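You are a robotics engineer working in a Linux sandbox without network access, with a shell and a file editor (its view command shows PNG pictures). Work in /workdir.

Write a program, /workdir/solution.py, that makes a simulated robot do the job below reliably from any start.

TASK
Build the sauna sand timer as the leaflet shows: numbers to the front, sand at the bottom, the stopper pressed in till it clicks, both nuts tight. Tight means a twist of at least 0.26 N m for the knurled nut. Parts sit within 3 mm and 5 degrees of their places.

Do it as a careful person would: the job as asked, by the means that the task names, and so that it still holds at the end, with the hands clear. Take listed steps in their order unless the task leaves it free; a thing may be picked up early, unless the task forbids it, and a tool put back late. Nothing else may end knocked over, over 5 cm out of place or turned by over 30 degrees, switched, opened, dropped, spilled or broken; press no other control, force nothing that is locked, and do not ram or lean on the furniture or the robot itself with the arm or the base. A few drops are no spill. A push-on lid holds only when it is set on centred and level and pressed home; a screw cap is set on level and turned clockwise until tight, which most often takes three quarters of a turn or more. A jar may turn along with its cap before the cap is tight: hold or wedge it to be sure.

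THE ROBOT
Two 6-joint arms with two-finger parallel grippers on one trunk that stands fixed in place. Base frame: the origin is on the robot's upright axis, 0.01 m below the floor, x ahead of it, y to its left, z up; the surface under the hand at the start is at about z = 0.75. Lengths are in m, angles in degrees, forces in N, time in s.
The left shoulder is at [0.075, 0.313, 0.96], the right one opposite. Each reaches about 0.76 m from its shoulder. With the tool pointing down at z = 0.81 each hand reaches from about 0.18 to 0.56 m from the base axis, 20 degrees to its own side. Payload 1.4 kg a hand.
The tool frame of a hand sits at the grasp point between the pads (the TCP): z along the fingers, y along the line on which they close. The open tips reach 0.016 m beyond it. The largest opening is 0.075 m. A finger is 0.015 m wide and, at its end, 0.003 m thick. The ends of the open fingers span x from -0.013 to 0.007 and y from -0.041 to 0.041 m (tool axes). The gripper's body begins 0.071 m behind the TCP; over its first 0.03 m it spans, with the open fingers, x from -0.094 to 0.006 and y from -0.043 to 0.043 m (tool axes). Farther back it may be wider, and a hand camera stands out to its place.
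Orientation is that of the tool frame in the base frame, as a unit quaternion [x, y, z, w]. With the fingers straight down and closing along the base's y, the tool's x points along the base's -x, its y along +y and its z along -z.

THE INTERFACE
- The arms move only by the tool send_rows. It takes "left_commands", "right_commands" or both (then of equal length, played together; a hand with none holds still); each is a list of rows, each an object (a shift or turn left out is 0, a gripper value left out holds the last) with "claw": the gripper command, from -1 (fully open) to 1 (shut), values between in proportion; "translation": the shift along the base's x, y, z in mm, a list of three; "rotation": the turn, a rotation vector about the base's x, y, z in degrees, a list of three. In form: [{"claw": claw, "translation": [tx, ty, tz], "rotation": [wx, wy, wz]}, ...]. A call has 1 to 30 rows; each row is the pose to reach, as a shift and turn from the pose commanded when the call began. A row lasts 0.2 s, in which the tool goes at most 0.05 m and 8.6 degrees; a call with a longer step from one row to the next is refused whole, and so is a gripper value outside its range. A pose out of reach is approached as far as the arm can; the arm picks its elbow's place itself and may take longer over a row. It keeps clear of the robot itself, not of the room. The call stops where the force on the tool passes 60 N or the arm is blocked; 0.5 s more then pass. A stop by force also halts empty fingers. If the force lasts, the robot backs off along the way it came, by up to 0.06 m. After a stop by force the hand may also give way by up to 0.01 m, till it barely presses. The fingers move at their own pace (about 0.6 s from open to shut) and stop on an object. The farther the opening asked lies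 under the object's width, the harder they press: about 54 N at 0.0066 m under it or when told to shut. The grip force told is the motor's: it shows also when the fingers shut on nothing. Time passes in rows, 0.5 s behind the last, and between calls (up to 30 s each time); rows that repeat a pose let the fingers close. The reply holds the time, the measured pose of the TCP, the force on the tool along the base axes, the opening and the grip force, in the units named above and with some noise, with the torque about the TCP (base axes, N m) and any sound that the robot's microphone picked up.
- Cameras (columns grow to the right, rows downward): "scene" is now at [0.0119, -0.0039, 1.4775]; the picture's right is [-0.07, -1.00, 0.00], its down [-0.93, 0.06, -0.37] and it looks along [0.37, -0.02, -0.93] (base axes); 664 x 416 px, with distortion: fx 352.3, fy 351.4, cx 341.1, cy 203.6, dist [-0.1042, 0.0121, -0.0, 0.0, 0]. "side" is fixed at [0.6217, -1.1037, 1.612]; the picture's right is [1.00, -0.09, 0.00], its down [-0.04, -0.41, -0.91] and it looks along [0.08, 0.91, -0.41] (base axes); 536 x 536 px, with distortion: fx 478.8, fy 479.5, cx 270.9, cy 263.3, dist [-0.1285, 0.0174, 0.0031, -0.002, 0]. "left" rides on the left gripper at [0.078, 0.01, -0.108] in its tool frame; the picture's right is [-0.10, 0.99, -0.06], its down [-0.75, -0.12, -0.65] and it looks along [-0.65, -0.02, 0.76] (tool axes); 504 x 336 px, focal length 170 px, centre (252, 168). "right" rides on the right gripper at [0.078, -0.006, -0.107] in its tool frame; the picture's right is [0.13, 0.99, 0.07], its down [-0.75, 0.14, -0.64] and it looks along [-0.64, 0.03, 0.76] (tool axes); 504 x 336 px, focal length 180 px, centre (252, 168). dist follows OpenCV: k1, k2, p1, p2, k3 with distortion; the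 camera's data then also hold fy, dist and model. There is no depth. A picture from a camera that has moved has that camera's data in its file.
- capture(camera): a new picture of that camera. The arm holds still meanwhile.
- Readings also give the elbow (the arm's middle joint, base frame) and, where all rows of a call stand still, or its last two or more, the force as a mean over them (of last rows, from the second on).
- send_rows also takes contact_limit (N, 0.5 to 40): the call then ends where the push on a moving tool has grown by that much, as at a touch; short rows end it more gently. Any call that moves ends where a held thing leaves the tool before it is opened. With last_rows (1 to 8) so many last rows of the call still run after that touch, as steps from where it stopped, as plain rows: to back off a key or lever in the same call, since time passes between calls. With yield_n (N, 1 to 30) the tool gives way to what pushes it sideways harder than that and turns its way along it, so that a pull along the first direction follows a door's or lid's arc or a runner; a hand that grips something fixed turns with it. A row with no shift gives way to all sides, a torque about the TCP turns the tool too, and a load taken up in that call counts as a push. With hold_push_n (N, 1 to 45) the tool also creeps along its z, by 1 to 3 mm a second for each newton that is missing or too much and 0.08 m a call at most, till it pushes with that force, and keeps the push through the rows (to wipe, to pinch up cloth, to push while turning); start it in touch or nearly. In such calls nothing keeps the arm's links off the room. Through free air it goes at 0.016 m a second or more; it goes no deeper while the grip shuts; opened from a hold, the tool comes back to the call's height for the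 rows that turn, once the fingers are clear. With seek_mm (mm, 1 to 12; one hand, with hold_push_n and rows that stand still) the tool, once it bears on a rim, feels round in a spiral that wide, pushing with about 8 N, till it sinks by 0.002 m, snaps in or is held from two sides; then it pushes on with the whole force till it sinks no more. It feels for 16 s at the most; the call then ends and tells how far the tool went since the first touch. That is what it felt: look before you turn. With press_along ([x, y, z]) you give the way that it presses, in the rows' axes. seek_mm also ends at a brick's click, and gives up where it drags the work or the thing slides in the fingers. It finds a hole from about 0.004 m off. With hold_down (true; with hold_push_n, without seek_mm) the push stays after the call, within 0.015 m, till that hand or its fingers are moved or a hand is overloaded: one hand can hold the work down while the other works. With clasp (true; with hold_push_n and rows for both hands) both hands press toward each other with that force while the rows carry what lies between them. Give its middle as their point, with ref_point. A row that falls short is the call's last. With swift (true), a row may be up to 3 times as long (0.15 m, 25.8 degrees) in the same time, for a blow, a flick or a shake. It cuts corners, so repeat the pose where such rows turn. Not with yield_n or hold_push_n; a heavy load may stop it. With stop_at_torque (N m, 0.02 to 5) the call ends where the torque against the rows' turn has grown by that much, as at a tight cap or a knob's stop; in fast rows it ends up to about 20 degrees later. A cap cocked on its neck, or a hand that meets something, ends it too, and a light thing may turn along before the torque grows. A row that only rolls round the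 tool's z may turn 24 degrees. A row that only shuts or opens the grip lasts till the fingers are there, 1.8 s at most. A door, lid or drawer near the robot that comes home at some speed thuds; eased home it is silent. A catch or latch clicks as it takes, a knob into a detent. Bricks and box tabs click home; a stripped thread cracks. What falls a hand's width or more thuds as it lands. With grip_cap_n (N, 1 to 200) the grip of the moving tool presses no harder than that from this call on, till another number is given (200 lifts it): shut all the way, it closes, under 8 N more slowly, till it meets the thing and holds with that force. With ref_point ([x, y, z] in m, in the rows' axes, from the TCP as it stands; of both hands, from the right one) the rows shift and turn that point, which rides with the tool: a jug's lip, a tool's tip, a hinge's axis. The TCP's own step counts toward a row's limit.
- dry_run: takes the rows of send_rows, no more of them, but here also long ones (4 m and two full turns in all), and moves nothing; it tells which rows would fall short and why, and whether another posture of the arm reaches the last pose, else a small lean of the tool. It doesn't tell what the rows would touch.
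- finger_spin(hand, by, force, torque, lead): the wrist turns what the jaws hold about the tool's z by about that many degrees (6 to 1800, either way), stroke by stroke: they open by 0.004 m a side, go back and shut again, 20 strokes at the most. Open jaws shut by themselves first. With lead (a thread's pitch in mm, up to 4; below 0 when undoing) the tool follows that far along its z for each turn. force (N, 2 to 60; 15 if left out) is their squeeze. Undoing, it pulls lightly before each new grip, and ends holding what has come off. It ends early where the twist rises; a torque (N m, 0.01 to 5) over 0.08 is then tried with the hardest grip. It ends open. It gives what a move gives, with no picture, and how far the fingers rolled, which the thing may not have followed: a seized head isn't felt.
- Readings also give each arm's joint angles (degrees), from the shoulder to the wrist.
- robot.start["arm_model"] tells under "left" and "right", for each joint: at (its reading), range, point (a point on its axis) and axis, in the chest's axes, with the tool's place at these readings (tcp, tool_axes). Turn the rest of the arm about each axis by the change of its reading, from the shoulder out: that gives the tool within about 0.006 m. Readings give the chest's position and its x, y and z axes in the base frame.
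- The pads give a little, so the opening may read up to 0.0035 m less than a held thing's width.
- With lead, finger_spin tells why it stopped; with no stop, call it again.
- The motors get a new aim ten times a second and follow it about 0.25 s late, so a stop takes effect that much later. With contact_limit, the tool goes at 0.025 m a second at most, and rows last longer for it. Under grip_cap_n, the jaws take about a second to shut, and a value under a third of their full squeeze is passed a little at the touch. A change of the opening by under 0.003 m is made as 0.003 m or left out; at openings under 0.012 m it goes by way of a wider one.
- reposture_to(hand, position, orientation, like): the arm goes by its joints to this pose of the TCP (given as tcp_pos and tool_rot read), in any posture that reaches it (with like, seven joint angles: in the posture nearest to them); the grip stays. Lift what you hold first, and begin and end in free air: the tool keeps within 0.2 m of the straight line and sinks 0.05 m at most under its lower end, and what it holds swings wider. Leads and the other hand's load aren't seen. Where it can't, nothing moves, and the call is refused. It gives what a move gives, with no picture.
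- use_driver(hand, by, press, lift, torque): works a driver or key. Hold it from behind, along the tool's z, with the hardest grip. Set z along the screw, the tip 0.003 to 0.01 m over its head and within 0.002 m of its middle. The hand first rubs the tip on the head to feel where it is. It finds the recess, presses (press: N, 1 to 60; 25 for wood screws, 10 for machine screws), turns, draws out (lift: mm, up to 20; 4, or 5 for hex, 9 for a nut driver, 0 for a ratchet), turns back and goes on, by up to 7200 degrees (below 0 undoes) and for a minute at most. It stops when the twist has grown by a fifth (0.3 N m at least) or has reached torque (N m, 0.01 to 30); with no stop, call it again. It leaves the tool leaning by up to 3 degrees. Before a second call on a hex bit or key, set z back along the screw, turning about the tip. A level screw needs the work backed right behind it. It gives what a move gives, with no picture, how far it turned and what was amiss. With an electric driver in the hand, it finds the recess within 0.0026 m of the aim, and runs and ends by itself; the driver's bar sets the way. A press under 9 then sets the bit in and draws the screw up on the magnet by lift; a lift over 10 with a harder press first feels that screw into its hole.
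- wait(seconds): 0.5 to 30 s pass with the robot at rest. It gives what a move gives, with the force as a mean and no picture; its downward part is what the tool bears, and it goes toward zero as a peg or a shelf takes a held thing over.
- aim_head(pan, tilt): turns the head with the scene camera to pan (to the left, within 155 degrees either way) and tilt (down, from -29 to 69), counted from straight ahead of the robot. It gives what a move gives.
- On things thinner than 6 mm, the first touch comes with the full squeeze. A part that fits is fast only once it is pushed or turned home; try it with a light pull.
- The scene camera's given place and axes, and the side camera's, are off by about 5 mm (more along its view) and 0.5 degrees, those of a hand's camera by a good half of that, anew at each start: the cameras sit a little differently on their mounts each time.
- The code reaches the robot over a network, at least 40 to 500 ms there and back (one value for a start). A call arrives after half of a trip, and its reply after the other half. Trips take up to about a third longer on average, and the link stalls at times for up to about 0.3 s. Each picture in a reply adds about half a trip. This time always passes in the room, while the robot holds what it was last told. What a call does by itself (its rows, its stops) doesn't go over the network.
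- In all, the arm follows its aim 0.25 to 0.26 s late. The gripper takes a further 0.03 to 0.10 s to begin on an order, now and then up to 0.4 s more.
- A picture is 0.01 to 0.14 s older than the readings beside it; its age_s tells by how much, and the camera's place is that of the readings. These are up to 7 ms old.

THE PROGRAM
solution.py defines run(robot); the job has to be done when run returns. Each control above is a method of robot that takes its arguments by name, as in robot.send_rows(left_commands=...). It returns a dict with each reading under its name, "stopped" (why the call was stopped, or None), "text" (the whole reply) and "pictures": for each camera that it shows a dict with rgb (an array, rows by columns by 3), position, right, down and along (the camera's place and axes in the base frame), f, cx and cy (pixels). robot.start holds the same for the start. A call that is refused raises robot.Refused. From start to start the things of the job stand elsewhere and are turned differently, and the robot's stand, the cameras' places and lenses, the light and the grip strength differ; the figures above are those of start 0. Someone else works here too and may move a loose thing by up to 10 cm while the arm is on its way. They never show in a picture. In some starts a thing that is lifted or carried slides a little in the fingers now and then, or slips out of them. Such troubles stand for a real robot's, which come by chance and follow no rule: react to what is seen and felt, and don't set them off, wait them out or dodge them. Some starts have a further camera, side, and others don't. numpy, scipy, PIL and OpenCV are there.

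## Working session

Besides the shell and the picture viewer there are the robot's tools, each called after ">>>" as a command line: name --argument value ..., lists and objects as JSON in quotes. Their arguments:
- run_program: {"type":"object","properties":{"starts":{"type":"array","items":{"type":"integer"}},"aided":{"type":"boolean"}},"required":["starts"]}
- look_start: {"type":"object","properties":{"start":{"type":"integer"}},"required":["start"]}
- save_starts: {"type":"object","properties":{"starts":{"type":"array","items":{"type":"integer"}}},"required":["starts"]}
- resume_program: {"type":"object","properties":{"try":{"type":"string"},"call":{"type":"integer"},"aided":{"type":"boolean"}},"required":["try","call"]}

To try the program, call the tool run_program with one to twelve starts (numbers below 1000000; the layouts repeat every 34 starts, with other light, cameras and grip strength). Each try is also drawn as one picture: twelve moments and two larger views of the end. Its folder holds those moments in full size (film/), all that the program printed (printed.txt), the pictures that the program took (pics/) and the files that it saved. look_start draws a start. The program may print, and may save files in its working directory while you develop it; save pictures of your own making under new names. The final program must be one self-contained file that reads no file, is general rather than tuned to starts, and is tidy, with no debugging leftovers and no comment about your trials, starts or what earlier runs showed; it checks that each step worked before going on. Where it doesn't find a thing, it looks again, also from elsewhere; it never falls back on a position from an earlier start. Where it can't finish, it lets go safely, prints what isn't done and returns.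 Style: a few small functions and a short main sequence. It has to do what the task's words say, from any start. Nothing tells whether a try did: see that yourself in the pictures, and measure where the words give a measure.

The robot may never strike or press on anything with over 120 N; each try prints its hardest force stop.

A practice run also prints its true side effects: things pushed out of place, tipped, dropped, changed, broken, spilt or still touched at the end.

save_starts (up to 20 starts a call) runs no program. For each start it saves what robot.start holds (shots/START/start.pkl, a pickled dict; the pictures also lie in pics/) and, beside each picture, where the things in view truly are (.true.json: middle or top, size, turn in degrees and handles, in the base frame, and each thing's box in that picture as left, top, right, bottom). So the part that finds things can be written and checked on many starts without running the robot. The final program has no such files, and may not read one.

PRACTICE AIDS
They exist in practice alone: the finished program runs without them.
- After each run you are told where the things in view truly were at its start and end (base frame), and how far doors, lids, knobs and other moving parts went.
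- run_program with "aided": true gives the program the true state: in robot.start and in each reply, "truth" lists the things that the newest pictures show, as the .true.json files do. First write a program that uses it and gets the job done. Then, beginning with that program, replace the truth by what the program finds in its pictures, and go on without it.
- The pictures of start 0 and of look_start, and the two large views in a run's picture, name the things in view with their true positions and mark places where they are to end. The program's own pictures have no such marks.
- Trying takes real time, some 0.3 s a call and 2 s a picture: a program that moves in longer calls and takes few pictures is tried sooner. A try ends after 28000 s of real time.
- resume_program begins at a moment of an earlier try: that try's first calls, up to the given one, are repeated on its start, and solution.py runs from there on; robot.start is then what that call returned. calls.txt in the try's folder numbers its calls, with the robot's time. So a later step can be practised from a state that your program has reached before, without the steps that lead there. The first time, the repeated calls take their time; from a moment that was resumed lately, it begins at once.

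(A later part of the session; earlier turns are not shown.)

```bash
cd /workdir; cat src/85_finish.py src/87_scale.py src/90_run.py
```

```text
# ---------------------------------------------------------------- pressing and screwing

TIGHT = 0.26
# By how much a nut's twist has to pass that. Each time that the pads slip on it, less will do.
MARGINS = (0.12, 0.06, 0.03, 0.0)


def make_finger(rig, hand):
    """Shuts a hand where there is nothing for it to catch hold of."""
    rig.park(*HANDS)
    rig.shut(hand, 20)


def check_seat(rig, hand, name):
    """Sees how deep a part sits in its place."""
    pictures = rig.look(hand)
    follow_shift(rig.model, pictures, name, doubt(0.5, 2, 0.5, 0))
    if is_gone(rig.model, pictures, name):
        rig.model.hang(name, "board")
        raise Trouble(f"the {name} has left its place")


def press(rig, name):
    """Presses straight down on a part, harder and harder, till it clicks."""
    model = rig.model

    def top():
        return carry(model.where(name), 2 * KIT[name].middle * model.size)

    hand, T = steepest_pose(model, top())
    make_finger(rig, hand)
    rig.travel(hand, lifted(T, 0.02))
    check_seat(rig, hand, name)
    rig.settle(hand, FINGERTIP, pose(top() + 0.003 * UP, T[:3, :3]), 1.5 * MM)
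    joints, leaning = joint_angles(hand, rig.aim[hand])[0], rig.leaning(hand, model.joints[hand], FINGERTIP)
    for force in range(4, 57, 4):
        rig.drive(hand, [joints + leaning * f for f in (force - 3, force - 2, force - 1, force, force)])
        drift = (model.where(hand) @ FINGERTIP)[:3, 3] - top()
        say(' press', force, rig.force(hand), drift / MM)
        if rig.heard_click or np.linalg.norm(drift[:2]) > 0.008:
            break
    rig.drive(hand, [joints + leaning * f for f in range(force + 2, -1, -3)])
    rig.slide(hand, lifted(T, 0.025), 0.005)
    model.loosen(name, doubt(0.3, 1.5, 0.5, 0))
    model.loosen("base", NUDGED)
    if not rig.heard_click:
        raise Trouble(f"the {name} did not click")


def run_down(rig, hand, name, stroke, limit):
    """Turns the gripped nut through one stroke. Gives the twist at its end, or None if the nut got stiff."""
    model = rig.model
    foot = pose(model.where(name)[:3, 3])
    offset = pose((inverse(foot @ stroke[0]) @ model.where(hand))[:3, 3] * (1, 0, 1))
    poses = [foot @ T @ offset for T in (stroke[0], between(stroke[0], stroke[1], 0.35), *stroke[1:])]
    for half in (poses[:len(poses) // 2 + 1], poses[len(poses) // 2:]):
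        try:
            rig.guide(hand, half, STEADYING, stop_at_torque=limit)
        except Trouble:
            return None
        say(' turned', rig.twist(hand, name), rig.force(hand), (model.where(hand) - half[-1])[:3, 3] / MM)
        if rig.twist(hand, name) > limit:
            return None
    return rig.twist(hand, name)


def wind_up(rig, hand, name, friction):
    """Turns the gripped nut on in small steps till it is well tight or the pads slip. Gives the twist that it bore."""
    model, twists, borne = rig.model, [0.0, 0.0], 0.0
    start, foot = model.where(hand), model.where(name)[:3, 3]
    for count in range(1, 15):
        rig.guide(hand, [swung(start, foot, count * 2.5 * DEG)] * 4, STEADYING)
        twists.append(rig.twist(hand, name) - friction)
        say(' wind', twists[-1], rig.force(hand), (inverse(model.where(hand)) @ model.where(name))[:3, 3] / MM)
        recent = np.mean(twists[-3:])
        borne = max(borne, recent)
        rolled_off = abs(model.where(name, hand)[0, 3] - carry(inverse(start), foot)[0]) > 0.005
        if borne > TIGHT + MARGINS[0] or recent < borne - 0.05 or rolled_off or count >= 4 and recent < 0.07:
            break
    return borne


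def tighten(rig, name):
    """Runs a nut down its rod stroke by stroke, and turns it tight."""
    model, (hand, stroke) = rig.model, longest_stroke(rig.model, name)
    frictions, stiff, windings = [0.05], False, []
    say('stroke', hand, len(stroke) * 8, np.arcsin(-stroke[0][2, 2]) / DEG)

    def foot(height=0.0):
        return pose(model.where(name)[:3, 3] + height * UP)

    rig.park(OTHER[hand])
    rig.open(hand, NUT_OPENING)
    rig.travel(hand, foot(0.025) @ stroke[0])
    for count in range(14 * 45 // len(stroke)):
        if count % 3 == 0 or stiff:
            check_seat(rig, hand, name)
            say(' nut', model.values[name][:3, 3] / MM / model.size)
        rig.settle(hand, PINCH, foot() @ stroke[0] @ PINCH, np.array([1.3, 1.3, 2]) * MM)
        rig.shut(hand, 200 if stiff else 40)
        if stiff:
            margin = np.take(MARGINS, sum(borne > TIGHT / 2 for borne in windings), mode="clip")
            windings.append(wind_up(rig, hand, name, np.median(frictions)))
            tight, stiff = windings[-1] > TIGHT + margin, windings[-1] > TIGHT / 2
            say('wound', count, tight, windings[-1], np.median(frictions), model.values[name][2, 3] / MM / model.size)
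        else:
            twist = run_down(rig, hand, name, stroke, 0.18 + 0.03 * min(len(windings), 4))
            tight, stiff, frictions = False, twist is None, frictions + [twist] * (twist is not None)
        rig.open(hand, NUT_OPENING)
        if tight:
            return rig.rise(hand, 0.035)
        reached = np.argmin([np.linalg.norm(turn_between(T, model.where(hand))) for T in stroke])
        rig.follow(hand, [foot(0.007) @ T for T in stroke[reached::-1]])
        model.loosen(name, doubt(0, 0.7, 0, 0))
        model.loosen("base", NUDGED)
    raise Trouble(f"{name} did not get tight")


# ---------------------------------------------------------------- keeping the scale upright

UPRIGHT = 2.1 * MM


def lean_of_scale(rig, hand):
    """Looks how far the scale's middle lies behind its place. Its slot is wide enough for it to lean either way."""
    model, pictures, trials = rig.model, rig.look(hand, unsure=["scale"]), []
    place = inverse(model.where("base")) @ place_of(model, "scale")
    for lean in np.linspace(-6, 6, 7) * DEG:
        trial = model.copy()
        trial.put("scale", place @ turn(0, lean), doubt(0.4, 0.3, 1.5, 0.5) * (1, 1, 1, 1, 0.1, 1), "base")
        trial.fit(pictures, ["scale"])
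        trials.append((edge_lengths(trial, pictures, "scale")[0], trial))
    say('leans', *[f'{t.values["scale"][1, 2] / DEG:.1f}:{s:.0f}' for s, t in trials])
    model.adopt(max(trials, key=score_of)[1])
    say('lean', carry(inverse(place) @ model.values["scale"], KIT["scale"].middle)[1] / MM, sighting(model, pictures, "scale"))
    if not is_seen(model, pictures, "scale"):
        raise Trouble("the scale can't be seen in its slot")
    return carry(inverse(place) @ model.values["scale"], KIT["scale"].middle)[1]


def prod_scale(rig, way):
    """Pushes the scale from behind (1) or from the front (-1) till it stands. Gives the hand that did it."""
    model, (hand, touch) = rig.model, prodding_pose(rig.model, way)

    def goal(distance):
        return place_of(model, "scale") @ pose((0, way * distance, 0)) @ touch

    make_finger(rig, hand)
    rig.travel(hand, goal(STAND_OFF))
    for distance in np.array([15, 8, 4.5, 2, 0.5, -1, -2.5, -4]) * MM:
        if way * lean_of_scale(rig, hand) < 0.9 * MM:
            break
        rig.nudge(hand, 0.8 * (goal(distance) - model.where(hand))[:3, 3])
        say(' prod', distance / MM, (inverse(place_of(model, "scale")) @ model.where(hand) - touch)[:3, 3] / MM, rig.force(hand))
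    rig.slide(hand, pose((goal(STAND_OFF) - goal(0))[:3, 3]) @ rig.command(hand), 0.004)
    return hand


def rock_back(rig):
    """Tips the built timer back a little, since no finger gets in front of the scale any more."""
    model, base = rig.model, rig.model.where("base")
    hand, T = steepest_pose(model, carry(base, np.array((0, -45, 118)) * MM * model.size))
    room, along = Room(model, hand, ignore=HANDS), base[:3, :3] @ unit(np.array([0, 1, 0.38]))
    touch = min((pose(base[:3, 1] * reach * MM) @ T for reach in range(25)), key=lambda at: abs(room.gap(at, 0)))
    make_finger(rig, hand)
    rig.travel(hand, lifted(T, 0.012))
    rig.look(hand)
    rig.settle(hand, FINGERTIP, T @ FINGERTIP, 2 * MM)
    start = rig.command(hand)
    for _ in range(10):
        left = 0.009 - (model.where(hand) - touch)[:3, 3] @ along
        say(' rock', left / MM, rig.force(hand))
        if left < 0.7 * MM:
            break
        rig.slide(hand, pose(along * np.clip(0.6 * left, 1.5 * MM, 0.01)) @ rig.command(hand), 2 * MM)
    rig.slide(hand, start, 2 * MM)
    model.loosen("base", NUDGED)


def straighten(rig, name):
    model = rig.model
    for _ in range(5):
        lean = lean_of_scale(rig, come_close(rig, name, model.where("base")[:3, 0]))
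        if abs(lean) < UPRIGHT:
            return
        if lean < 0 and model.parents["crossbar"] == "base":
            rock_back(rig)
        elif abs(lean_of_scale(rig, prod_scale(rig, np.sign(lean)))) < UPRIGHT:
            return
    raise Trouble(f"the {name} keeps leaning")


def straighten_for_now(rig, name):
    """A scale that still leans doesn't hold up the work, since it is seen to again at the end."""
    with contextlib.suppress(Trouble):
        straighten(rig, name)


# ---------------------------------------------------------------- the job

# The parts in the leaflet's order, and what is done to each once it is in its place.
STEPS = [("scale", straighten_for_now), ("glass", None), ("spindle 1", None), ("spindle 2", None),
         ("crossbar", None), ("stopper", press), ("washer 1", None), ("washer 2", None),
         ("nut 1", tighten), ("nut 2", tighten), ("scale", straighten)]
TRIES = 8


def back_off(rig):
    """Brings both hands up out of the work, opens those that hold no part, and notes a part that was lost."""
    model = rig.model
    for hand in set(HANDS) - rig.parked:
        load = rig.load(hand)
        with contextlib.suppress(Trouble):
            if not load and model.opening[hand] > EMPTY:
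                rig.open(hand, model.opening[hand] + min(PLAYS))
            rig.rise(hand, 0.04)
        if load and model.opening[hand] < EMPTY:
            model.put(load[0], pose(on_mat(model, load[0])), resting_doubt(load[0]), "board")


def fit(rig, name, finish):
    """Mounts a part and finishes it off, and tries again after a mishap."""
    rig.after_mishap = False
    for _ in range(TRIES):
        try:
            mount(rig, name)
            return finish and finish(rig, name)
        except Trouble as trouble:
            print(f"{name.capitalize()}: {trouble}.")
            back_off(rig)
            rig.after_mishap = True
    raise Trouble(f"too much went wrong with the {name}")


def leave(rig):
    """Puts back what is still held, and takes the hands away."""
    back_off(rig)
    for hand in HANDS:
        with contextlib.suppress(Trouble):
            if rig.load(hand):
                set_down(rig, rig.load(hand)[0])
        with contextlib.suppress(Trouble):
            rig.park(hand)


def run(robot):
    rig, todo = Rig(robot), list(STEPS)
    try:
        survey(rig)
        while todo:
            fit(rig, *todo[0])
            todo.pop(0)
        rig.park(*HANDS)
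        print("The sand timer is built.")
    except Trouble as trouble:
        print(f"Stopped: {trouble}. Not done:", ", ".join(dict(todo)))
        leave(rig)
```

```bash
cd /workdir; cat src/50_model.py src/55_find.py
```

```text
# ---------------------------------------------------------------- the model of the scene

JOINT_ZERO_DOUBT = np.array([0.4, 0.3, 0.4, 1.6, 1.6, 2.5]) * DEG
JOINT_PLAY = np.array([0.15, 0.1, 0.12, 0.18, 0.18, 0.18]) * DEG
BACKLASH = np.array([0.15, 0, 0, 0, 0.05, 0.05]) * DEG
PLAY_MEMORY = 1.5 * DEG
EDGE_NOISE = 0.6

Outline = namedtuple("Outline", "picture name points uv normals outward")


def doubt(across, up, tilt, yaw):
    """The standard deviations of a pose, from mm and degrees."""
    return np.array([across * MM, across * MM, up * MM, tilt * DEG, tilt * DEG, yaw * DEG])


def adjoint(T):
    """Takes a small shift and turn in a frame's own axes to the same motion in the outer frame."""
    A = np.zeros((6, 6))
    A[:3, :3] = A[3:, 3:] = T[:3, :3]
    A[:3, 3:] = np.cross(T[:3, 3], T[:3, :3].T).T
    return A


def blocked(eye, points, planes):
    """Which of the lines of sight from the eye to the points pass through a convex solid."""
    start = planes[:, :3] @ eye + planes[:, 3] + 0.5 * MM
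    change = (points - eye) @ planes[:, :3].T
    crossing = -start / np.where(np.abs(change) < 1e-12, 1e-12, change)
    enter = np.where(change < 0, crossing, 0).max(1)
    leave = np.where(change < 0, 1, crossing).min(1)
    return np.maximum(enter, 0) < np.minimum(leave, 1)


def crowded(outline):
    """Which points lie on inner edges that run too close beside others to be told from them."""
    offsets, normals = outline.uv - outline.uv[:, None], outline.normals
    across, along = (np.einsum("ijk,ik->ij", offsets, way) for way in (normals, normals[:, ::-1] * [1, -1]))
    across = np.where(outline.outward[:, None], across * outline.outward[:, None], np.abs(across))
    return ((np.abs(normals @ normals.T) > 0.85) & (np.abs(along) < 1.5) & (across > 0.3) & (across < 3)).any(1)


def without(outline, dropped):
    return Outline(*outline[:2], *(part[~dropped] for part in outline[2:]))


class Model:
    """Where all things are, and how far the readings are off, with their joint covariance.

    Every thing has a pose in the frame of its parent: the board, the base, or a hand.
    """

    def __init__(self):
        self.slots, self.values, self.parents = {}, {}, {}
        self.spread = np.zeros((0, 0))
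        self.joints, self.backlash, self.opening, self.mat_tint = {}, {}, {}, {}
        self.put("size", np.array([0.96]), [0.04])
        self.put("scene", np.eye(4), doubt(5, 5, 0.5, 0.5) * [1, 1, 1.5, 1, 1, 1])
        for hand in HANDS:
            self.put(hand + " root", pose(arm_root(hand)) @ turn(1, -0.9 * DEG), doubt(6, 3, 0.5, 0.2))
            self.put(hand + " zeros", np.zeros(6), JOINT_ZERO_DOUBT)
            self.put(hand, np.eye(4), doubt(1, 1, 0.3, 0.3), hand + " wrist")
            self.put(hand + " play", np.zeros(6), JOINT_PLAY)

    @property
    def size(self):
        return self.values["size"][0]

    def put(self, name, value, doubts, parent=None):
        """Sets an estimate afresh."""
        if name not in self.slots:
            self.slots[name] = slice(len(self.spread), len(self.spread) + len(doubts))
            self.spread = np.pad(self.spread, (0, len(doubts)))
        slot = self.slots[name]
        self.spread[slot] = self.spread[:, slot] = 0
        self.values[name], self.parents[name] = value, parent
        self.loosen(name, doubts)

    def loosen(self, name, doubts):
        slot = self.slots[name]
        self.spread[slot, slot] += np.diag(np.square(doubts))

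    def unsettle(self, name, doubts):
        """Allows for a part having shifted along its parent's axes; if it is held, about the fingers' ends."""
        T = self.values[name]
        change = adjoint(inverse(T) @ (PINCH if self.parents[name] in HANDS else pose(T[:3, 3]))) * doubts
        self.spread[self.slots[name], self.slots[name]] += change @ change.T

    def turn_round(self, name, axis):
        """Swaps a thing's two ends or faces, by half a turn about an axis through its middle."""
        middle = KIT[name].middle * self.size
        half, change = pose(middle) @ turn(axis, np.pi) @ pose(-middle), np.eye(len(self.spread))
        change[self.slots[name], self.slots[name]] = adjoint(half)
        self.values[name], self.spread = self.values[name] @ half, change @ self.spread @ change.T

    def read(self, hand, told, opening):
        """Takes in a hand's readings. The farther its joints went, the less is known of their play."""
        joints = joint_angles(hand, told)[0]
        moved = joints - self.joints.get(hand, joints)
        self.backlash[hand] = (self.backlash.get(hand, 0) - moved).clip(-BACKLASH, BACKLASH)
        kept = np.exp(-np.abs(moved) / PLAY_MEMORY)
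        slot = self.slots[hand + " play"]
        self.values[hand + " play"] = self.values[hand + " play"] * kept
        self.spread[slot] *= kept[:, None]
        self.spread[:, slot] *= kept
        self.loosen(hand + " play", JOINT_PLAY * np.sqrt(1 - kept ** 2))
        self.joints[hand], self.opening[hand] = joints, opening

    def joint_errors(self, hand):
        return self.values[hand + " zeros"] + self.values[hand + " play"] + self.backlash[hand]

    def root_error(self, hand):
        return self.values[hand + " root"] @ pose(-arm_root(hand))

    def joints_for(self, hand, T):
        """The joint readings at which the hand truly has this pose, and the arm's length left over."""
        joints, spare = joint_angles(hand, inverse(self.root_error(hand)) @ T @ inverse(self.values[hand]))
        return joints - self.joint_errors(hand), spare

    def hand_at(self, hand, joints):
        """The hand's true pose at these joint readings."""
        T = arm_frames(hand, joints + self.joint_errors(hand))[0]
        return self.root_error(hand) @ T @ self.values[hand]

    def frame(self, name):
        """A thing's pose in the robot's frame, and how each estimate would move it."""
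        motion = np.zeros((6, len(self.spread)))
        if name is None:
            return np.eye(4), motion
        if name.endswith(" wrist"):
            hand = name.split()[0]
            root, motion = self.root_error(hand), self.frame(hand + " root")[1]
            T, points, axes = arm_frames(hand, self.joints[hand] + self.joint_errors(hand))
            screws = adjoint(root) @ np.vstack([np.cross(points, axes).T, axes.T])
            motion[:, self.slots[hand + " zeros"]] = motion[:, self.slots[hand + " play"]] = screws
            return root @ T, motion
        if name == "mat":
            return self.frame("board")
        if name in FINGERS:
            hand, side = FINGERS[name]
            T, motion = self.frame(hand)
            return T @ pose((0, side * self.opening[hand] / 2, 0)), motion
        T, motion = self.frame(self.parents[name])
        T = T @ self.values[name]
        motion[:, self.slots[name]] = adjoint(T)
        return T, motion

    def where(self, name, seen_from=None):
        return inverse(self.frame(seen_from)[0]) @ self.frame(name)[0]

    def hang(self, name, parent):
        """Lets a thing ride with another parent from where it is now."""
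        (T, motion), (frame, frame_motion) = self.frame(name), self.frame(parent)
        change = np.eye(len(self.spread))
        change[self.slots[name]] = adjoint(inverse(T)) @ (motion - frame_motion)
        self.spread = change @ self.spread @ change.T
        self.values[name], self.parents[name] = inverse(frame) @ T, parent

    def camera_frame(self, picture):
        if picture.over_board is not None:
            T, motion = self.frame("board")
            return T @ picture.over_board, motion
        if picture.camera in HANDS:
            return self.frame(picture.camera + " lens")
        T = picture.told_pose @ self.values["scene"]
        motion = np.zeros((6, len(self.spread)))
        motion[:, self.slots["scene"]] = adjoint(T)
        return T, motion

    def scale_of(self, name):
        return self.size if name in KIT else 1.0

    def things(self):
        return [name for name in SHAPES if name in self.values or name in FINGERS]

    def hidden(self, eye, points, ignore=()):
        """Which points cannot be seen from the eye."""
        hidden = np.zeros(len(points), bool)
        for name in set(self.things()) - set(ignore):
            T, scale = inverse(self.where(name)), self.scale_of(name)
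            local_eye, local = carry(T, eye) / scale, carry(T, points) / scale
            near = np.flatnonzero(blocked(local_eye, local, SHAPES[name].bounds))
            for _, planes in SHAPES[name].solids if len(near) else ():
                hidden[near] |= blocked(local_eye, local[near], planes)
        return hidden

    def outline(self, picture, name, T, most=400):
        """The edges that a thing shows when it stands at T in the camera's frame."""
        shape, scale = SHAPES[name], self.scale_of(name)
        points = shape.points * scale
        facing = np.einsum("nij,nj->ni", shape.faces, inverse(T)[:3, 3] - points) > 0
        rim = facing[:, 0] != facing[:, 1]
        index = np.flatnonzero(rim | shape.sharp & facing[:, 0])
        seen = carry(T, points[index])
        uv = picture.project(seen)
        runs = (picture.project(carry(T, points[index] + shape.runs[index] * scale / 100)) - uv) * 100
        lengths = np.linalg.norm(runs, axis=1) * (picture.shows(uv) & (seen[:, 2] > 0.02))
        spacing = max(2.0, lengths.sum() / most)
        chosen = np.diff(np.cumsum(lengths) // spacing, prepend=0) > 0
        index, uv, normals = index[chosen], uv[chosen], unit(runs[chosen])[:, ::-1] * [1, -1]
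        past = picture.project(carry(T, points[index] + shape.faces[index].sum(1) * 0.1 * MM)) - uv
        outward = np.sign((past * normals).sum(1)) * rim[index]
        return Outline(picture, name, shape.points[index], uv, normals, outward)

    def outlines(self, pictures, names):
        """The visible edges of these things as they are thought to stand."""
        poses, visible = [self.where(name) for name in names], []
        for picture in pictures:
            camera = self.camera_frame(picture)[0]
            found = [self.outline(picture, name, inverse(camera) @ T) for name, T in zip(names, poses)]
            points = [carry(T, o.points * self.scale_of(o.name)) for o, T in zip(found, poses)]
            hidden = self.hidden(camera[:3, 3], np.vstack(points))
            hidden = np.split(hidden, np.cumsum([len(p) for p in points])[:-1])
            visible += [without(o, h) for o, h in zip(found, hidden) if (~h).sum() > 5]
        return visible

    def pixels(self, outline, directions):
        """Where an outline's points show now, and how each estimate moves them along the directions."""
        picture = outline.picture
        (camera, camera_motion), (T, motion) = self.camera_frame(picture), self.frame(outline.name)
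        points = carry(T, outline.points * self.scale_of(outline.name))
        seen = carry(inverse(camera), points)
        uv = picture.project(seen)
        slopes = np.column_stack([((picture.project(seen + axis * 1e-6) - uv) * directions).sum(1) * 1e6
                                  for axis in camera[:3, :3]])
        rows = np.hstack([slopes, np.cross(points, slopes)]) @ (motion - camera_motion)
        if outline.name in KIT:
            rows[:, self.slots["size"]] = (slopes @ T[:3, :3] * outline.points).sum(1, keepdims=True)
        return uv, rows

    def shift(self, values, step):
        """Sets the estimates to these values, changed by the step."""
        self.values = {name: value + step[self.slots[name]] if value.ndim == 1
                       else value @ from_step(step[self.slots[name]]) for name, value in values.items()}

    def evidence(self, outline, edges, blur):
        """The normal equations that pull an outline onto the picture's edges near it."""
        offsets, strengths = edges
        uv, rows = self.pixels(outline, outline.normals)
        misses = offsets - ((uv - outline.uv) * outline.normals).sum(1, keepdims=True)
        pulls = strengths * np.exp(-0.5 * (misses / blur) ** 2)
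        miss = (pulls * misses).sum(1) / (pulls.sum(1) + 1e-9)
        weights = pulls.sum(1) / (pulls.sum(1) + 0.15) / max(blur / 2, EDGE_NOISE) ** 2
        # Blur and light shift and swell a whole outline a little, which says nothing of its place.
        loose = np.column_stack([outline.normals * 0.15, outline.outward * 0.3])
        both = np.column_stack([rows, miss])
        cross = (loose.T * weights) @ both
        sums = (both.T * weights) @ both - cross.T @ np.linalg.solve(
            np.eye(3) + (loose.T * weights) @ loose, cross)
        return sums[:-1, :-1], sums[:-1, -1]

    def fit(self, pictures, names, blurs=(2.0, 1.4, 1.0, 0.8, 0.7), step=None):
        """Brings the estimates in line with the edges that these things show in the pictures."""
        before, count = dict(self.values), len(self.spread)
        step = np.zeros(count) if step is None else step
        self.shift(before, step)
        outlines = [without(o, crowded(o)) for o in self.outlines(pictures, names)]
        if not outlines:
            return
        edges = [o.picture.edges_across(o.uv, o.normals, 2.5 * blurs[0] + 1) for o in outlines]
        for blur in np.repeat(blurs, 2):
            parts = [self.evidence(o, e, blur) for o, e in zip(outlines, edges)]
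            stiffness, pull = sum(p[0] for p in parts), sum(p[1] for p in parts)
            spread = np.linalg.solve(np.eye(count) + self.spread @ stiffness, self.spread)
            step = spread @ (pull + stiffness @ step)
            self.shift(before, step)
        self.spread = (spread + spread.T) / 2

    def search(self, pictures, names, judge=Picture.match, blurs=(2.5, 1.5, 1.0, 0.7)):
        """Tries many likely changes of the estimates, and gives the one that suits the pictures best."""
        outlines = self.outlines(pictures, names)
        if not outlines:
            return np.zeros(len(self.spread))
        every = sum(len(o.uv) for o in outlines) // 250 + 1
        uv, normals, slopes, sources = (np.concatenate(parts)[::every] for parts in zip(*(
            (o.uv, o.normals, np.stack([self.pixels(o, way[None])[1] for way in np.eye(2)], 1),
             np.full(len(o.uv), pictures.index(o.picture))) for o in outlines)))
        sizes, ways = np.linalg.eigh(self.spread)
        root = ways * np.sqrt(sizes.clip(0))
        shifts, gains, mixes = np.linalg.svd(slopes.reshape(-1, len(root)) @ root, full_matrices=False)
        best, dice = np.zeros((1, 6)), np.random.default_rng(0)
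        for scatter, blur, count in zip((1, 0.4, 0.15, 0.06), blurs, (2000, 600, 400, 300)):
            tries = best[dice.integers(len(best), size=count)] + dice.normal(size=(count, 6)) * scatter
            tries = np.vstack([best, tries])
            moved = uv + (tries @ (shifts * gains)[:, :6].T).reshape(len(tries), -1, 2)
            scores = sum(judge(pictures[i], moved[:, sources == i], normals[sources == i], blur).sum(1)
                         for i in set(sources)) / len(uv)
            best = tries[np.argsort(0.002 * (tries ** 2).sum(1) - scores)[:15]]
        return root @ mixes[:6].T @ best[0]

    def copy(self):
        return copy.deepcopy(self)

    def adopt(self, other):
        vars(self).update(vars(other))


# ---------------------------------------------------------------- finding things in pictures

# Red over green, blue over green and brightness, as logarithms and against the mat: mean and spread.
COLOURS = {
    "scale": ((0.28, -0.3, 0.1), (0.16, 0.33, 0.6)),
    "glass": ((0.62, -0.3, -0.2), (0.18, 0.3, 0.5)),
    "spindle": ((0.35, -0.5, 0.1), (0.12, 0.3, 0.5)),
    "crossbar": ((0.45, -0.27, -0.3), (0.15, 0.2, 0.5)),
    "stopper": ((0.13, 0.02, -0.95), (0.1, 0.12, 0.45)),
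    "washer": ((0.11, 0.0, 0.5), (0.07, 0.1, 0.45)),
    "nut": ((0.3, -0.85, 0.0), (0.12, 0.3, 0.5)),
}
# How well the outline of a part matches at the least where it really is.
CLEAR = {"scale": 0.4, "glass": 0.22, "spindle": 0.4, "crossbar": 0.45, "stopper": 0.55, "washer": 0.45,
         "nut": 0.45, "base": 0.45}


def kind(name):
    return name.split()[0]


def grid(half_x, half_y, step):
    x, y = (np.arange(-(half // step), half // step + 1) * step for half in (half_x, half_y))
    return np.stack(np.meshgrid(x, y, [0.0]), -1).reshape(-1, 3)


def shown(model, picture, name, points):
    """The pixels of those points, given in a thing's frame, that the picture shows."""
    camera, points = model.camera_frame(picture)[0], carry(model.where(name), points)
    seen = carry(inverse(camera), points)
    uv = picture.project(seen)
    return uv[picture.shows(uv) & (seen[:, 2] > 0) & ~model.hidden(camera[:3, 3], points)]


def edge_lengths(model, pictures, name):
    """How much of a thing's outline the pictures bear out, and how much of it should show."""
    found = expected = 0
    for o in model.outlines(pictures, [name]):
        shares = 1 / np.exp(-0.5 * ((o.uv[:, None] - o.uv) ** 2).sum(2) / 1.5 ** 2).sum(1)
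        found, expected = found + shares @ o.picture.match(o.uv, o.normals), expected + shares.sum()
    return found, expected


def sighting(model, pictures, name):
    """How well a thing's edges show where it is thought to be; NaN if it is out of sight."""
    found, expected = edge_lengths(model, pictures, name)
    return found / expected if expected > 4 else np.nan


def is_seen(model, pictures, name):
    return sighting(model, pictures, name) > CLEAR[kind(name)]


def is_gone(model, pictures, name):
    return sighting(model, pictures, name) < 0.6 * CLEAR[kind(name)]


def find_mat(model, picture):
    """A camera's first fit, which may start far off: by the mat's colour, then by its edges."""
    rough, step = model.copy(), 0
    for blurs in ((14, 8, 4, 2), (6, 4, 2, 1.5), (4, 3, 2, 1.5)):
        step = step + rough.search([picture], ["mat"], Picture.mat_edge, blurs)
        rough.shift(model.values, step)
        rough.spread = rough.spread / 5
    names = [name for name in KIT if name in model.values]
    model.fit([picture], names, step=step + rough.search([picture], names))


def align(model, picture, unsure=()):
    """Fits the model to all that the picture shows, but for things that are no longer there."""
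    names = [name for name in KIT if name in model.values and name not in unsure]
    names += [name for name, (hand, _) in FINGERS.items() if hand == picture.camera]
    step, trial = model.search([picture], names), model.copy()
    trial.shift(model.values, step)
    there = [o.name for o in trial.outlines([picture], names) if picture.match(o.uv, o.normals, 1.0).mean() > 0.15]
    if there:
        model.fit([picture], there, step=step)
    mat = shown(model, picture, "board", grid(0.32, 0.135, 0.015))
    if len(mat) > 50:
        model.mat_tint[picture.camera] = np.median(sample(picture.tint, mat), 0)


def refit(model, pictures, name, doubts):
    """A copy of the model with a thing that may have shifted by so much fitted anew."""
    trial = model.copy()
    trial.unsettle(name, doubts)
    trial.fit(pictures, [name], step=trial.search(pictures, [name]))
    return trial


def likeness(model, picture, name):
    """Per pixel, from 0 to 1, how like the part's colour it is, where no other thing accounts for that."""
    mean, spread = np.array(COLOURS[kind(name)], np.float32)
    like = np.exp(-0.5 * (((picture.tint - model.mat_tint[picture.camera] - mean) / spread) ** 2).sum(2))
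    unexplained, camera = np.ones_like(like), inverse(model.camera_frame(picture)[0])
    for other in set(KIT) & set(model.values) - {name, "board"}:
        T = camera @ model.where(other)
        for corners, _ in KIT[other].solids:
            seen = carry(T, corners * model.size)
            if seen[:, 2].min() > 0.03:
                cv2.fillConvexPoly(unexplained, cv2.convexHull(picture.project(seen).round().astype(np.int32)), 0.3)
    return like * unexplained


def resting_doubt(name):
    """How far a part that rests on the board may be from a first guess."""
    ups_and_tilts = {"scale": (1, 2), "glass": (1, 0.5), "crossbar": (2, 3), "washer": (0.5, 0.5)}
    return doubt(3, *ups_and_tilts.get(kind(name), (0.1, 0.1)), 5)


def on_its_side(name):
    return pose((0, -KIT[name].middle[2], KIT[name].points[:, 1].max())) @ turn(0, -np.pi / 2)


def resting_poses(name):
    """The ways in which a part can rest on the mat: upright, and lying."""
    yaws = [turn(2, yaw * DEG) for yaw in range(-88, 272, 8)]
    count = {"washer": 0, "crossbar": 0, "spindle": 23, "scale": 23}.get(kind(name))
    return yaws[:23] if name in ("scale", "crossbar") else [np.eye(4)], [T @ on_its_side(name) for T in yaws[:count]]


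def suitability(model, picture, like, name, T, shifts=np.zeros((1, 3)), blur=0.7):
    """How well a part's colour, and its outline, suit the picture at a pose on the board with each of these shifts."""
    board = inverse(model.camera_frame(picture)[0]) @ model.where("board")
    T, moves, filling = board @ T, (shifts @ board[:3, :3].T)[:, None], KIT[name].filling
    filling = filling[np.random.default_rng(0).permutation(len(filling))[:20]]
    uv = picture.project(carry(T, filling * model.size) + moves)
    colours, edges = (sample(like, uv) * picture.shows(uv)).mean(1), np.zeros(len(shifts))
    kept = np.flatnonzero(colours > 0.2)
    outline = model.outline(picture, name, T, most=60) if len(kept) else None
    if outline and len(outline.uv) > 8:
        uv = picture.project(carry(T, outline.points * model.size) + moves[kept])
        edges[kept] = (picture.match(uv, outline.normals, blur) * picture.shows(uv)).mean(1)
    return colours / 2, edges


def candidates(model, picture, like, name, rests, near, within):
    """The poses on the board near a point that suit the part's colour and outline, the best first."""
    board = inverse(model.camera_frame(picture)[0]) @ model.where("board")
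    tiles, shifts, found = grid(within + 0.016, within + 0.016, 0.032), grid(0.0165, 0.0165, 0.002), []
    for tile in tiles[np.linalg.norm(tiles, axis=1) < within + 0.022] + near:
        for rest in rests:
            uv = picture.project(carry(board, tile + shifts[::3] + carry(rest, KIT[name].filling.mean(0))))
            if (sample(like, uv) * picture.shows(uv) > 0.3).sum() > 3:
                scores = sum(suitability(model, picture, like, name, pose(tile) @ rest, shifts))
                found.append((scores.max(), pose(tile + shifts[scores.argmax()]) @ rest))
    return [T for _, T in sorted(found, key=score_of, reverse=True)]


def is_free(model, name):
    """Whether the part stands clear of all the other things."""
    points = carry(model.where(name), KIT[name].filling * model.size)
    return all(np.mean(KIT[other].gaps(carry(inverse(model.where(other)), points) / model.size) < 0) < 0.3
               for other in set(KIT) & set(model.values) - {name})


def locate(model, pictures, name, near, within):
    """Looks for a part within some distance of a point of the board, and says if it was found.

    Several views can also tell that it has fallen over, or that something props it up.
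    """
    views, anyhow = [(picture, likeness(model, picture, name)) for picture in pictures], len(pictures) > 1
    resting, propped, trials = [], [], []

    def suits(T):
        return np.mean([suitability(model, *view, name, T, blur=1.5) for view in views], (0, 2))

    def best_of(poses, count):
        return sorted(poses, key=lambda T: -suits(T).sum())[:count]

    for (picture, like), rests in itertools.product(views, resting_poses(name)[:1 + anyhow]):
        eye = (inverse(model.where("board")) @ model.camera_frame(picture)[0])[:3, 3]
        for T in candidates(model, picture, like, name, rests, near, within)[:6]:
            ray = eye - carry(T, KIT[name].middle)
            resting.append(T)
            propped += best_of([pose(ray / ray[2] * height * MM) @ T for height in range(0, 21 * anyhow, 4)], 1)
    propped = best_of(propped, 6) + [model.values[name]] if anyhow else []
    for poses, doubts, liking in ((best_of(resting, 6), resting_doubt(name), 0.06), (propped, doubt(3, 3, 6, 6), 0)):
        for T in poses:
            trial = model.copy()
            trial.put(name, T, np.zeros(6), "board")
            trial.unsettle(name, doubts)
            trial.fit(pictures, [name], (1.4, 1.0, 0.7), trial.search(pictures, [name]) if anyhow else None)
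            say('  trial', name, liking, sighting(trial, pictures, name), suits(trial.values[name]), is_free(trial, name), carry(trial.values[name], KIT[name].middle) / MM, trial.values[name][:3, 2]) if anyhow else 0
            if is_seen(trial, pictures, name) and is_free(trial, name):
                trials.append((sighting(trial, pictures, name) + suits(trial.values[name])[0] + liking, trial))
    if trials:
        model.adopt(max(trials, key=score_of)[1])
    return bool(trials)
```

```bash
cd /workdir; cat src/60_room.py; cat dev/dbg.py dev/build.py dev/c.py dev/d.py
```

```text
# ---------------------------------------------------------------- reach and room

ARM_RADIUS = 0.05
HANDS_APART = 0.03
OFF_CHEST = 0.35
SAG = 0.006
PLAYS = (0.016, 0.008, 0.024)


def ease(model, hand, T):
    """From 0 at the edge of the arm's reach to 1 well inside it; below 0 out of reach."""
    joints, spare = model.joints_for(hand, T)
    slack = np.minimum(joints - JOINT_LOW, JOINT_HIGH - joints) - np.array([4, 4, 4, 4, 15, 4]) * DEG
    return min(1.0, (spare - 0.006) / 0.04, slack.min() / (12 * DEG))


def hand_pieces(opening):
    return [(PALM, np.eye(4)), (CAMERA, np.eye(4))] + [(FINGER[s], pose((0, s * opening / 2, 0))) for s in (1, -1)]


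def bones(model, hand, T):
    """Points along the middle of the forearm and wrist."""
    elbow, forearm_end, wrist = arm_frames(hand, model.joints_for(hand, T)[0])[1][2:5]
    return np.vstack([np.linspace(elbow, forearm_end, 9), np.linspace(forearm_end, wrist, 4)])


def route(model, hand, T, height, back=0.0):
    """A way through the joints to a pose, that rises to a height, draws back and eases round its corners."""
    def drawn_back(at, distance):
        return pose(distance * unit((arm_root(hand) - carry(at, -WRIST_TO_TCP)) * (1, 1, 0))) @ at

    def joints(at):
        lacking = max(0.0, 0.006 - model.joints_for(hand, at)[1])
        return model.joints_for(hand, drawn_back(at, 1.5 * lacking))[0].clip(JOINT_LOW + 3 * DEG, JOINT_HIGH - 3 * DEG)

    def raised(at):
        rise = max(0, height - at[2, 3])
        return pose((np.clip(OFF_CHEST - at[0, 3], 0, rise / 2), 0, rise)) @ at

    start, path = model.where(hand), []
    up, over = raised(start), raised(T)
    stops = [start, up, drawn_back(up, back), drawn_back(over, back), over, T]
    for leg, (A, B) in enumerate(zip(stops, stops[1:])):
        a, b = joints(A), joints(B)
        length = max(np.linalg.norm((B - A)[:3, 3]) / 0.03, np.abs(b - a).max() / (7 * DEG))
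        shares = eased(int(length + 2 * min(1, length) + 0.99))
        path += [a + share * (b - a) if leg == 2 else joints(between(A, B, share)) for share in shares]
    return path or [joints(T)]


class Room:
    """All that a hand could run into, as points."""

    def __init__(self, model, hand, ignore=()):
        self.model, self.hand, self.floor = model, hand, model.where("board")[2, 3] - 1 * MM
        names = [n for n in KIT if n in model.values and n not in ignore and model.parents[n] != hand]
        clouds = [carry(model.where(n), KIT[n].cloud * model.size) for n in names]
        self.points = np.vstack([*clouds, carry(model.where("board"), LEAFLET.cloud), CHEST.cloud])
        self.padding, self.tree = np.zeros(len(self.points)), KDTree(self.points)
        if OTHER[hand] not in ignore:
            self.add_hand(model.where(OTHER[hand]), model.opening[OTHER[hand]])

    def add_hand(self, T, opening):
        skin = bones(self.model, OTHER[self.hand], T)[:, None] + np.vstack([np.eye(3), -np.eye(3)]) * ARM_RADIUS
        self.points = np.vstack([self.points, *skin, *(carry(T @ at, s.cloud) for s, at in hand_pieces(opening))])
        self.padding = np.append(self.padding, np.full(len(self.points) - len(self.padding), HANDS_APART))
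        self.tree = KDTree(self.points)

    def gap(self, T, opening, load=None):
        """The room round the hand at this pose, up to 30 mm. A load is a part's name and its pose in the hand."""
        points = carry(inverse(T), self.points)
        distances, nearest = self.tree.query(bones(self.model, self.hand, T), distance_upper_bound=0.12)
        gap = min(0.03, (distances - self.padding.take(nearest, mode="clip")).min() - ARM_RADIUS)
        for shape, at in hand_pieces(opening):
            spare = 0.0 if shape in FINGER.values() else 0.006
            local = points - at[:3, 3]
            near = beyond(shape.bounds, local) - self.padding < gap + spare
            gap = min(gap, carry(T @ at, shape.corners)[:, 2].min() - self.floor - spare,
                      (shape.gaps(local[near]) - self.padding[near]).min(initial=1) - spare)
        if load:
            local = carry(inverse(load[1]), points) / self.model.size
            gap = min(gap, beyond(KIT[load[0]].bounds, local).min(),
                      carry(T @ load[1], KIT[load[0]].cloud)[:, 2].min() - self.floor)
        return gap

    def best_opening(self, T, width):
        """The most room that fingers can have which are open round some width, and their opening for it."""
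        best = (-1.0, width)
        for opening in np.minimum(np.add(PLAYS, width), FULL_OPENING):
            best = max(best, (self.gap(T, opening), opening))
            if not -0.01 < best[0] < 0.007:
                break
        return best

    def way_to(self, T, load=None):
        """The shortest way to a pose that keeps well clear of everything, or else clearest; None if there is none."""
        model, hand = self.model, self.hand

        def gap(at):
            return self.gap(lifted(at, -SAG), model.opening[hand], load)

        def crowding(path, limit):
            total = 0.0
            for joints in np.linspace([model.joints[hand]] + path[:-1], path, 3, endpoint=False).reshape(-1, 6)[::-1]:
                at = model.hand_at(hand, joints)
                free = gap(at)
                wanted = min(0.022, *(least + 0.3 * np.linalg.norm(at[:3, 3] - end) for end, least in ends))
                total += max(0.0, wanted - free)
                if total >= limit or free < min(0.006, *(least for _, least in ends)):
                    return np.inf
            return total

        if self.gap(T, model.opening[hand], load) < -0.003:
            return None
        ends, best = [(end[:3, 3], gap(end) - 0.003) for end in (model.where(hand), T)], (np.inf, None)
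        for back, height in itertools.product((0, 0.08), self.floor + np.arange(0.05, 0.4, 0.04)):
            path = route(model, hand, T, height, back)
            best = min(best, (crowding(path, best[0]), path), key=score_of)
            if best[0] < 0.003:
                break
        return best[1]



# ---- practice harness
import pickle, time, traceback, base64, zlib, os
np.set_printoptions(precision=2, suppress=True, linewidth=200)
_LOG = []; _TXT = open('log.txt', 'w')
def say(*a): print(f'[{_Spy.calls}]', *[round(float(x), 2) if isinstance(x, (float, np.floating)) else '(' + ' '.join(f'{v:.1f}' for v in x.ravel()) + ')' if isinstance(x, np.ndarray) else x for x in a], file=_TXT, flush=True)
_T0 = time.time(); _TROUBLES = [0]; _SC = [0]
class _Spy:
    calls = 0
    def __init__(s, robot): s.r = robot; s.extra = 'clock' not in robot.start; s.start = robot.wait(seconds=0.5) if s.extra else robot.start; s.Refused = robot.Refused
    def __getattr__(s, n):
        def f(**kw):
            if time.time() - _T0 > 60 * globals().get('MINUTES', 45) or _TROUBLES[0] > globals().get('TROUBLES', 2): raise RuntimeError('cap')
            o = getattr(s.r, n)(**kw); _Spy.calls += 1
            if n == 'capture' and o.get('truth'):
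                for t in o['truth']:
                    if t['name'] == 'minute scale' and _RIG[0].model.parents.get('scale') == 'base' and _SC[-1] != (t['centre'], t['tilt']): _SC.append((t['centre'], t['tilt'])); say('TRUE scale', *_SC[-1])
            _LOG.append(('call', _Spy.calls, n, kw, dict(o)))
            if n != 'capture':
                extra = [l for l in o['text'].split('\n') if not l.startswith(('clock', 'left_', 'right_', 'chest', 'head pan', 'left joints', 'right joints', 'truth'))]
                if extra: say('TEXT', extra)
            return o
        return f
_RIG = [None]
def snap(tag):
    rig = _RIG[0]; d = {k: v for k, v in vars(rig).items() if k not in ('robot', 'model', 'reply')}
    _LOG.append(('snap', _Spy.calls, tag, copy.deepcopy(vars(rig.model)), copy.deepcopy(d)))
_send = Rig.send
def _s(self, *a, **k):
    snap('send'); return _send(self, *a, **k)
Rig.send = _s
_pic = Rig.picture
def _p(self, *a, **k):
    snap('pic'); return _pic(self, *a, **k)
Rig.picture = _p
_init = Rig.__init__
def _i(self, robot):
    _init(self, robot); _RIG[0] = self
    if _STATE:
        _Spy.calls, m, d = pickle.loads(zlib.decompress(base64.b64decode(_STATE[min(_STATE, key=lambda c: abs(c - robot.start['clock']))]))); vars(self.model).update(m); vars(self).update(d); self.take_in(robot.start); _Spy.calls += robot.extra
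Rig.__init__ = _i
def _trace(name):
    g = globals()[name]
    def f(*a, **k):
        args = [x for x in a if isinstance(x, str)]; t = time.process_time(); snap(name + ' ' + ' '.join(args)); say('>', name, *args, *([f'{(time.time() - _T0) / 60:.1f} min'] if name in ('mount', 'tighten', 'straighten') else [])); _TROUBLES[0] += name == 'back_off'
        try: r = g(*a, **k)
        except Trouble as e: say('!', name, *args, e); raise
        if isinstance(r, (bool, np.bool_)): say('<', name, *args, r)
        return r
    globals()[name] = f; f.__name__ = name
for _n in _TRACE:
    if _n in globals(): _trace(_n)
STEPS = [(n, s and globals()[s.__name__]) for n, s in STEPS]
_survey, _fit, _STEP, _insert = survey, fit, [0], insert
def survey(rig):
    if 'board' not in rig.model.values: _survey(rig)
def fit(rig, name, finish):
    _STEP[0] += 1
    if _STEP[0] <= getattr(rig, 'stage', 0) or _STEP[0] in globals().get('SKIP', ()): return
    if 'DROP' in globals():
        try: _fit(rig, name, None)
        except Trouble:
            for h in HANDS:
                if rig.load(h): let_go(rig, rig.load(h)[0])
    else: _fit(rig, name, finish)
    rig.stage = _STEP[0]
    if _STEP[0] == 11 and globals().get('FORWARD'):
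        say('FORWARD test'); hand, touch = prodding_pose(rig.model, 1); make_finger(rig, hand)
        goal = lambda d: place_of(rig.model, 'scale') @ pose((0, d, 0)) @ touch
        rig.travel(hand, goal(STAND_OFF))
        for d in (12, 4, 0, -2, -4, -6, -7):
            if lean_of_scale(rig, hand) < -2.5 * MM: break
            rig.nudge(hand, 0.8 * (goal(d * MM) - rig.model.where(hand))[:3, 3])
        rig.slide(hand, pose((goal(STAND_OFF) - goal(0))[:3, 3]) @ rig.command(hand), 0.004)
        _fit(rig, name, finish)
def insert(rig, name, spin):
    if name in globals().get('DROP', ()):
        DROP.remove(name); hand = rig.model.parents[name]; d = np.random.default_rng(_Spy.calls).normal(size=2) * 0.006
        rig.rise(hand, 0.06); rig.open(hand, rig.model.opening[hand] + 0.008)
        rig.rise(hand, 0.07); rig.shut(hand, 20); raise Trouble('DROPPED')
    _insert(rig, name, spin)
_run = run
def run(robot):
    _LOG.append(('call', 0, 'start', {}, dict(robot.start)))
    try: _run(_Spy(robot))
    except Exception: say(traceback.format_exc()); print(traceback.format_exc()[-200:])
    finally:
        snap('end'); say('cpu', round(time.process_time())); pickle.dump(_LOG, open('log.pkl', 'wb'))
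# build.py [final] | [extra.py] [resume RUN CALL [RUN CALL ...]]
import sys,glob,pickle,zlib,base64,re
a=sys.argv[1:]; s=''.join(open(f).read() for f in sorted(glob.glob('/workdir/src/*.py')))
if 'final' in a:
    s=re.sub(r'^ *say\(.*\n','',s,flags=re.M).rstrip()+'\n'
else:
    for f in a:
        if f.endswith('.py'): s+='\n'+open(f).read()
    st={}
    if 'resume' in a:
      r=a[a.index('resume')+1:]
      for run,c in zip(r[::2],r[1::2]):
        L=pickle.load(open(f'/workdir/runs/{run}/log.pkl','rb'))
        e=[x for x in L if x[0]=='snap' and x[1]==int(c) and x[2] not in('send','pic')] or [x for x in L if x[0]=='snap' and x[1]==int(c)]
        clock=[x[4]['clock'] for x in L if x[0]=='call' and x[1]<=int(c) and 'clock' in x[4]][-1]
        st[clock]=base64.b64encode(zlib.compress(pickle.dumps((e[-1][1],e[-1][3],e[-1][4])))).decode(); print('state',e[-1][2],clock); del L
    s+=f'\n_STATE={st!r}\n_TRACE="survey mount take insert press tighten search_for read_scale confirm set_down locate back_off straighten rock_back prod_scale come_close".split()\n'+open('/workdir/dev/dbg.py').read()
open('/workdir/solution.py','w').write(s); compile(s,'s','exec')
MINUTES = 65; TROUBLES = 4
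MINUTES = 60; TROUBLES = 40; TRIES = 4; DROP = list(PARTS)[:6] + ["nut 1"]; SKIP = [7, 8, 10]; FORWARD = True
```

```bash
cd /workdir; grep -v 'trial\|   settle' runs/050_start50/log.txt | sed -n 1,110p | cut -c1-220
```

```text
[0] > survey
[4] > locate glass
[4] < locate glass False
[4] > locate scale
[4] < locate scale True
[4] > locate crossbar
[4] < locate crossbar True
[4] > locate washer 1
[4] < locate washer 1 True
[4] > locate washer 2
[4] < locate washer 2 True
[4] > locate spindle 1
[4] < locate spindle 1 True
[4] > locate spindle 2
[4] < locate spindle 2 True
[4] > locate stopper
[4] < locate stopper True
[4] > locate nut 1
[4] < locate nut 1 True
[4] > locate nut 2
[4] < locate nut 2 True
[16] > mount scale 0.5 min
[20] > read_scale
[20] > come_close scale
[24] > confirm scale
[24] sight scale 0.68 0.75 70.51 76.55
[24] < confirm scale True
[24] marks 1.0 0.02 0.1
[24] > take scale
[24] grip scale left 0.28 0.0 48.82 50.0
[28] > confirm scale
[28] sight scale 0.61 0.57 47.1 44.16
[28] < confirm scale True
[31] > confirm scale
[31] sight scale 0.74 0.78 56.69 58.53
[31] < confirm scale True
[33] width 48.82 48.8 31.1
[36] held (-0.7 0.2 -0.4) (0.8 0.5 0.6) at (-292.9 28.4 21.2)
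[36] sight scale 0.67 0.7 66.83 68.81
[36] spin 0.0
[36] > set_down scale
[36] spot (-234.6 -51.6 0.3) 92.63 (0.1 0.0 1.0)
[40] held (-5.4 0.3 6.3) (0.3 -4.1 0.2) at (-230.4 -96.9 26.1)
[40] sight scale 0.67 0.64 56.67 53.1
[43] held (-5.0 0.6 3.8) (0.5 -2.8 0.6) at (-237.6 -102.6 3.2)
[43] sight scale 0.7 0.69 54.98 53.82
[48] > confirm scale
[48] sight scale 0.65 0.65 49.74 49.85
[48] < confirm scale True
[48] rests (-231.3 -52.9 -0.3) (4.9 0.7)
[52] > read_scale
[52] > come_close scale
[56] > confirm scale
[56] sight scale 0.78 0.83 68.26 71.89
[56] < confirm scale True
[56] marks 1.0 0.36 0.53
[56] > take scale
[56] grip scale right 0.81 0.81 48.86 18.0
[61] > confirm scale
[61] sight scale 0.78 0.84 61.01 64.92
[61] < confirm scale True
[64] > confirm scale
[64] sight scale 0.61 0.65 60.35 62.29
[64] < confirm scale True
[66] width 48.86 48.8 32.6
[69] held (-0.7 -0.8 -1.7) (0.5 -0.1 -1.2) at (-228.7 -105.8 22.2)
[69] sight scale 0.61 0.68 61.77 66.27
[69] spin 0.92
[73] ! mount scale DROPPED
[73] > back_off
[74] > mount scale 2.7 min
[74] spin 0.92
[74] > insert scale
[76] view 3.14
[82] ! insert scale the scale has slipped out
[82] ! mount scale the scale has slipped out
[82] > back_off
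[85] > mount scale 3.0 min
[90] > search_for scale
[100] > locate scale
[100] < locate scale True
[100] > read_scale
[100] > come_close scale
[104] > confirm scale
[104] sight scale 0.41 0.68 48.21 63.18
[104] SHIFTED scale (10.3 3.1 -0.0) (0.9 0.4 0.0)
[104] < confirm scale True
[104] marks 1.0 0.02 -0.02
[104] > take scale
[104] ! take scale no hand can take the scale to its place
[104] ! mount scale no hand can take the scale to its place
[104] > back_off
[105] > mount scale 4.4 min
[109] > search_for scale
[117] > locate scale
[117] < locate scale True
[117] > read_scale
[117] > come_close scale
[121] > confirm scale
[121] sight scale 0.22 0.48 21.46 41.47
[121] SHIFTED scale (4.2 9.1 1.2) (6.5 2.0 -0.3)
[121] < confirm scale True
[121] marks 1.0 0.01 0.02
[121] > take scale
[121] ! take scale no hand can take the scale to its place
[121] ! mount scale no hand can take the scale to its place
[121] > back_off
[122] > mount glass 5.8 min
[126] missing scale 0.15
[126] > locate scale
```

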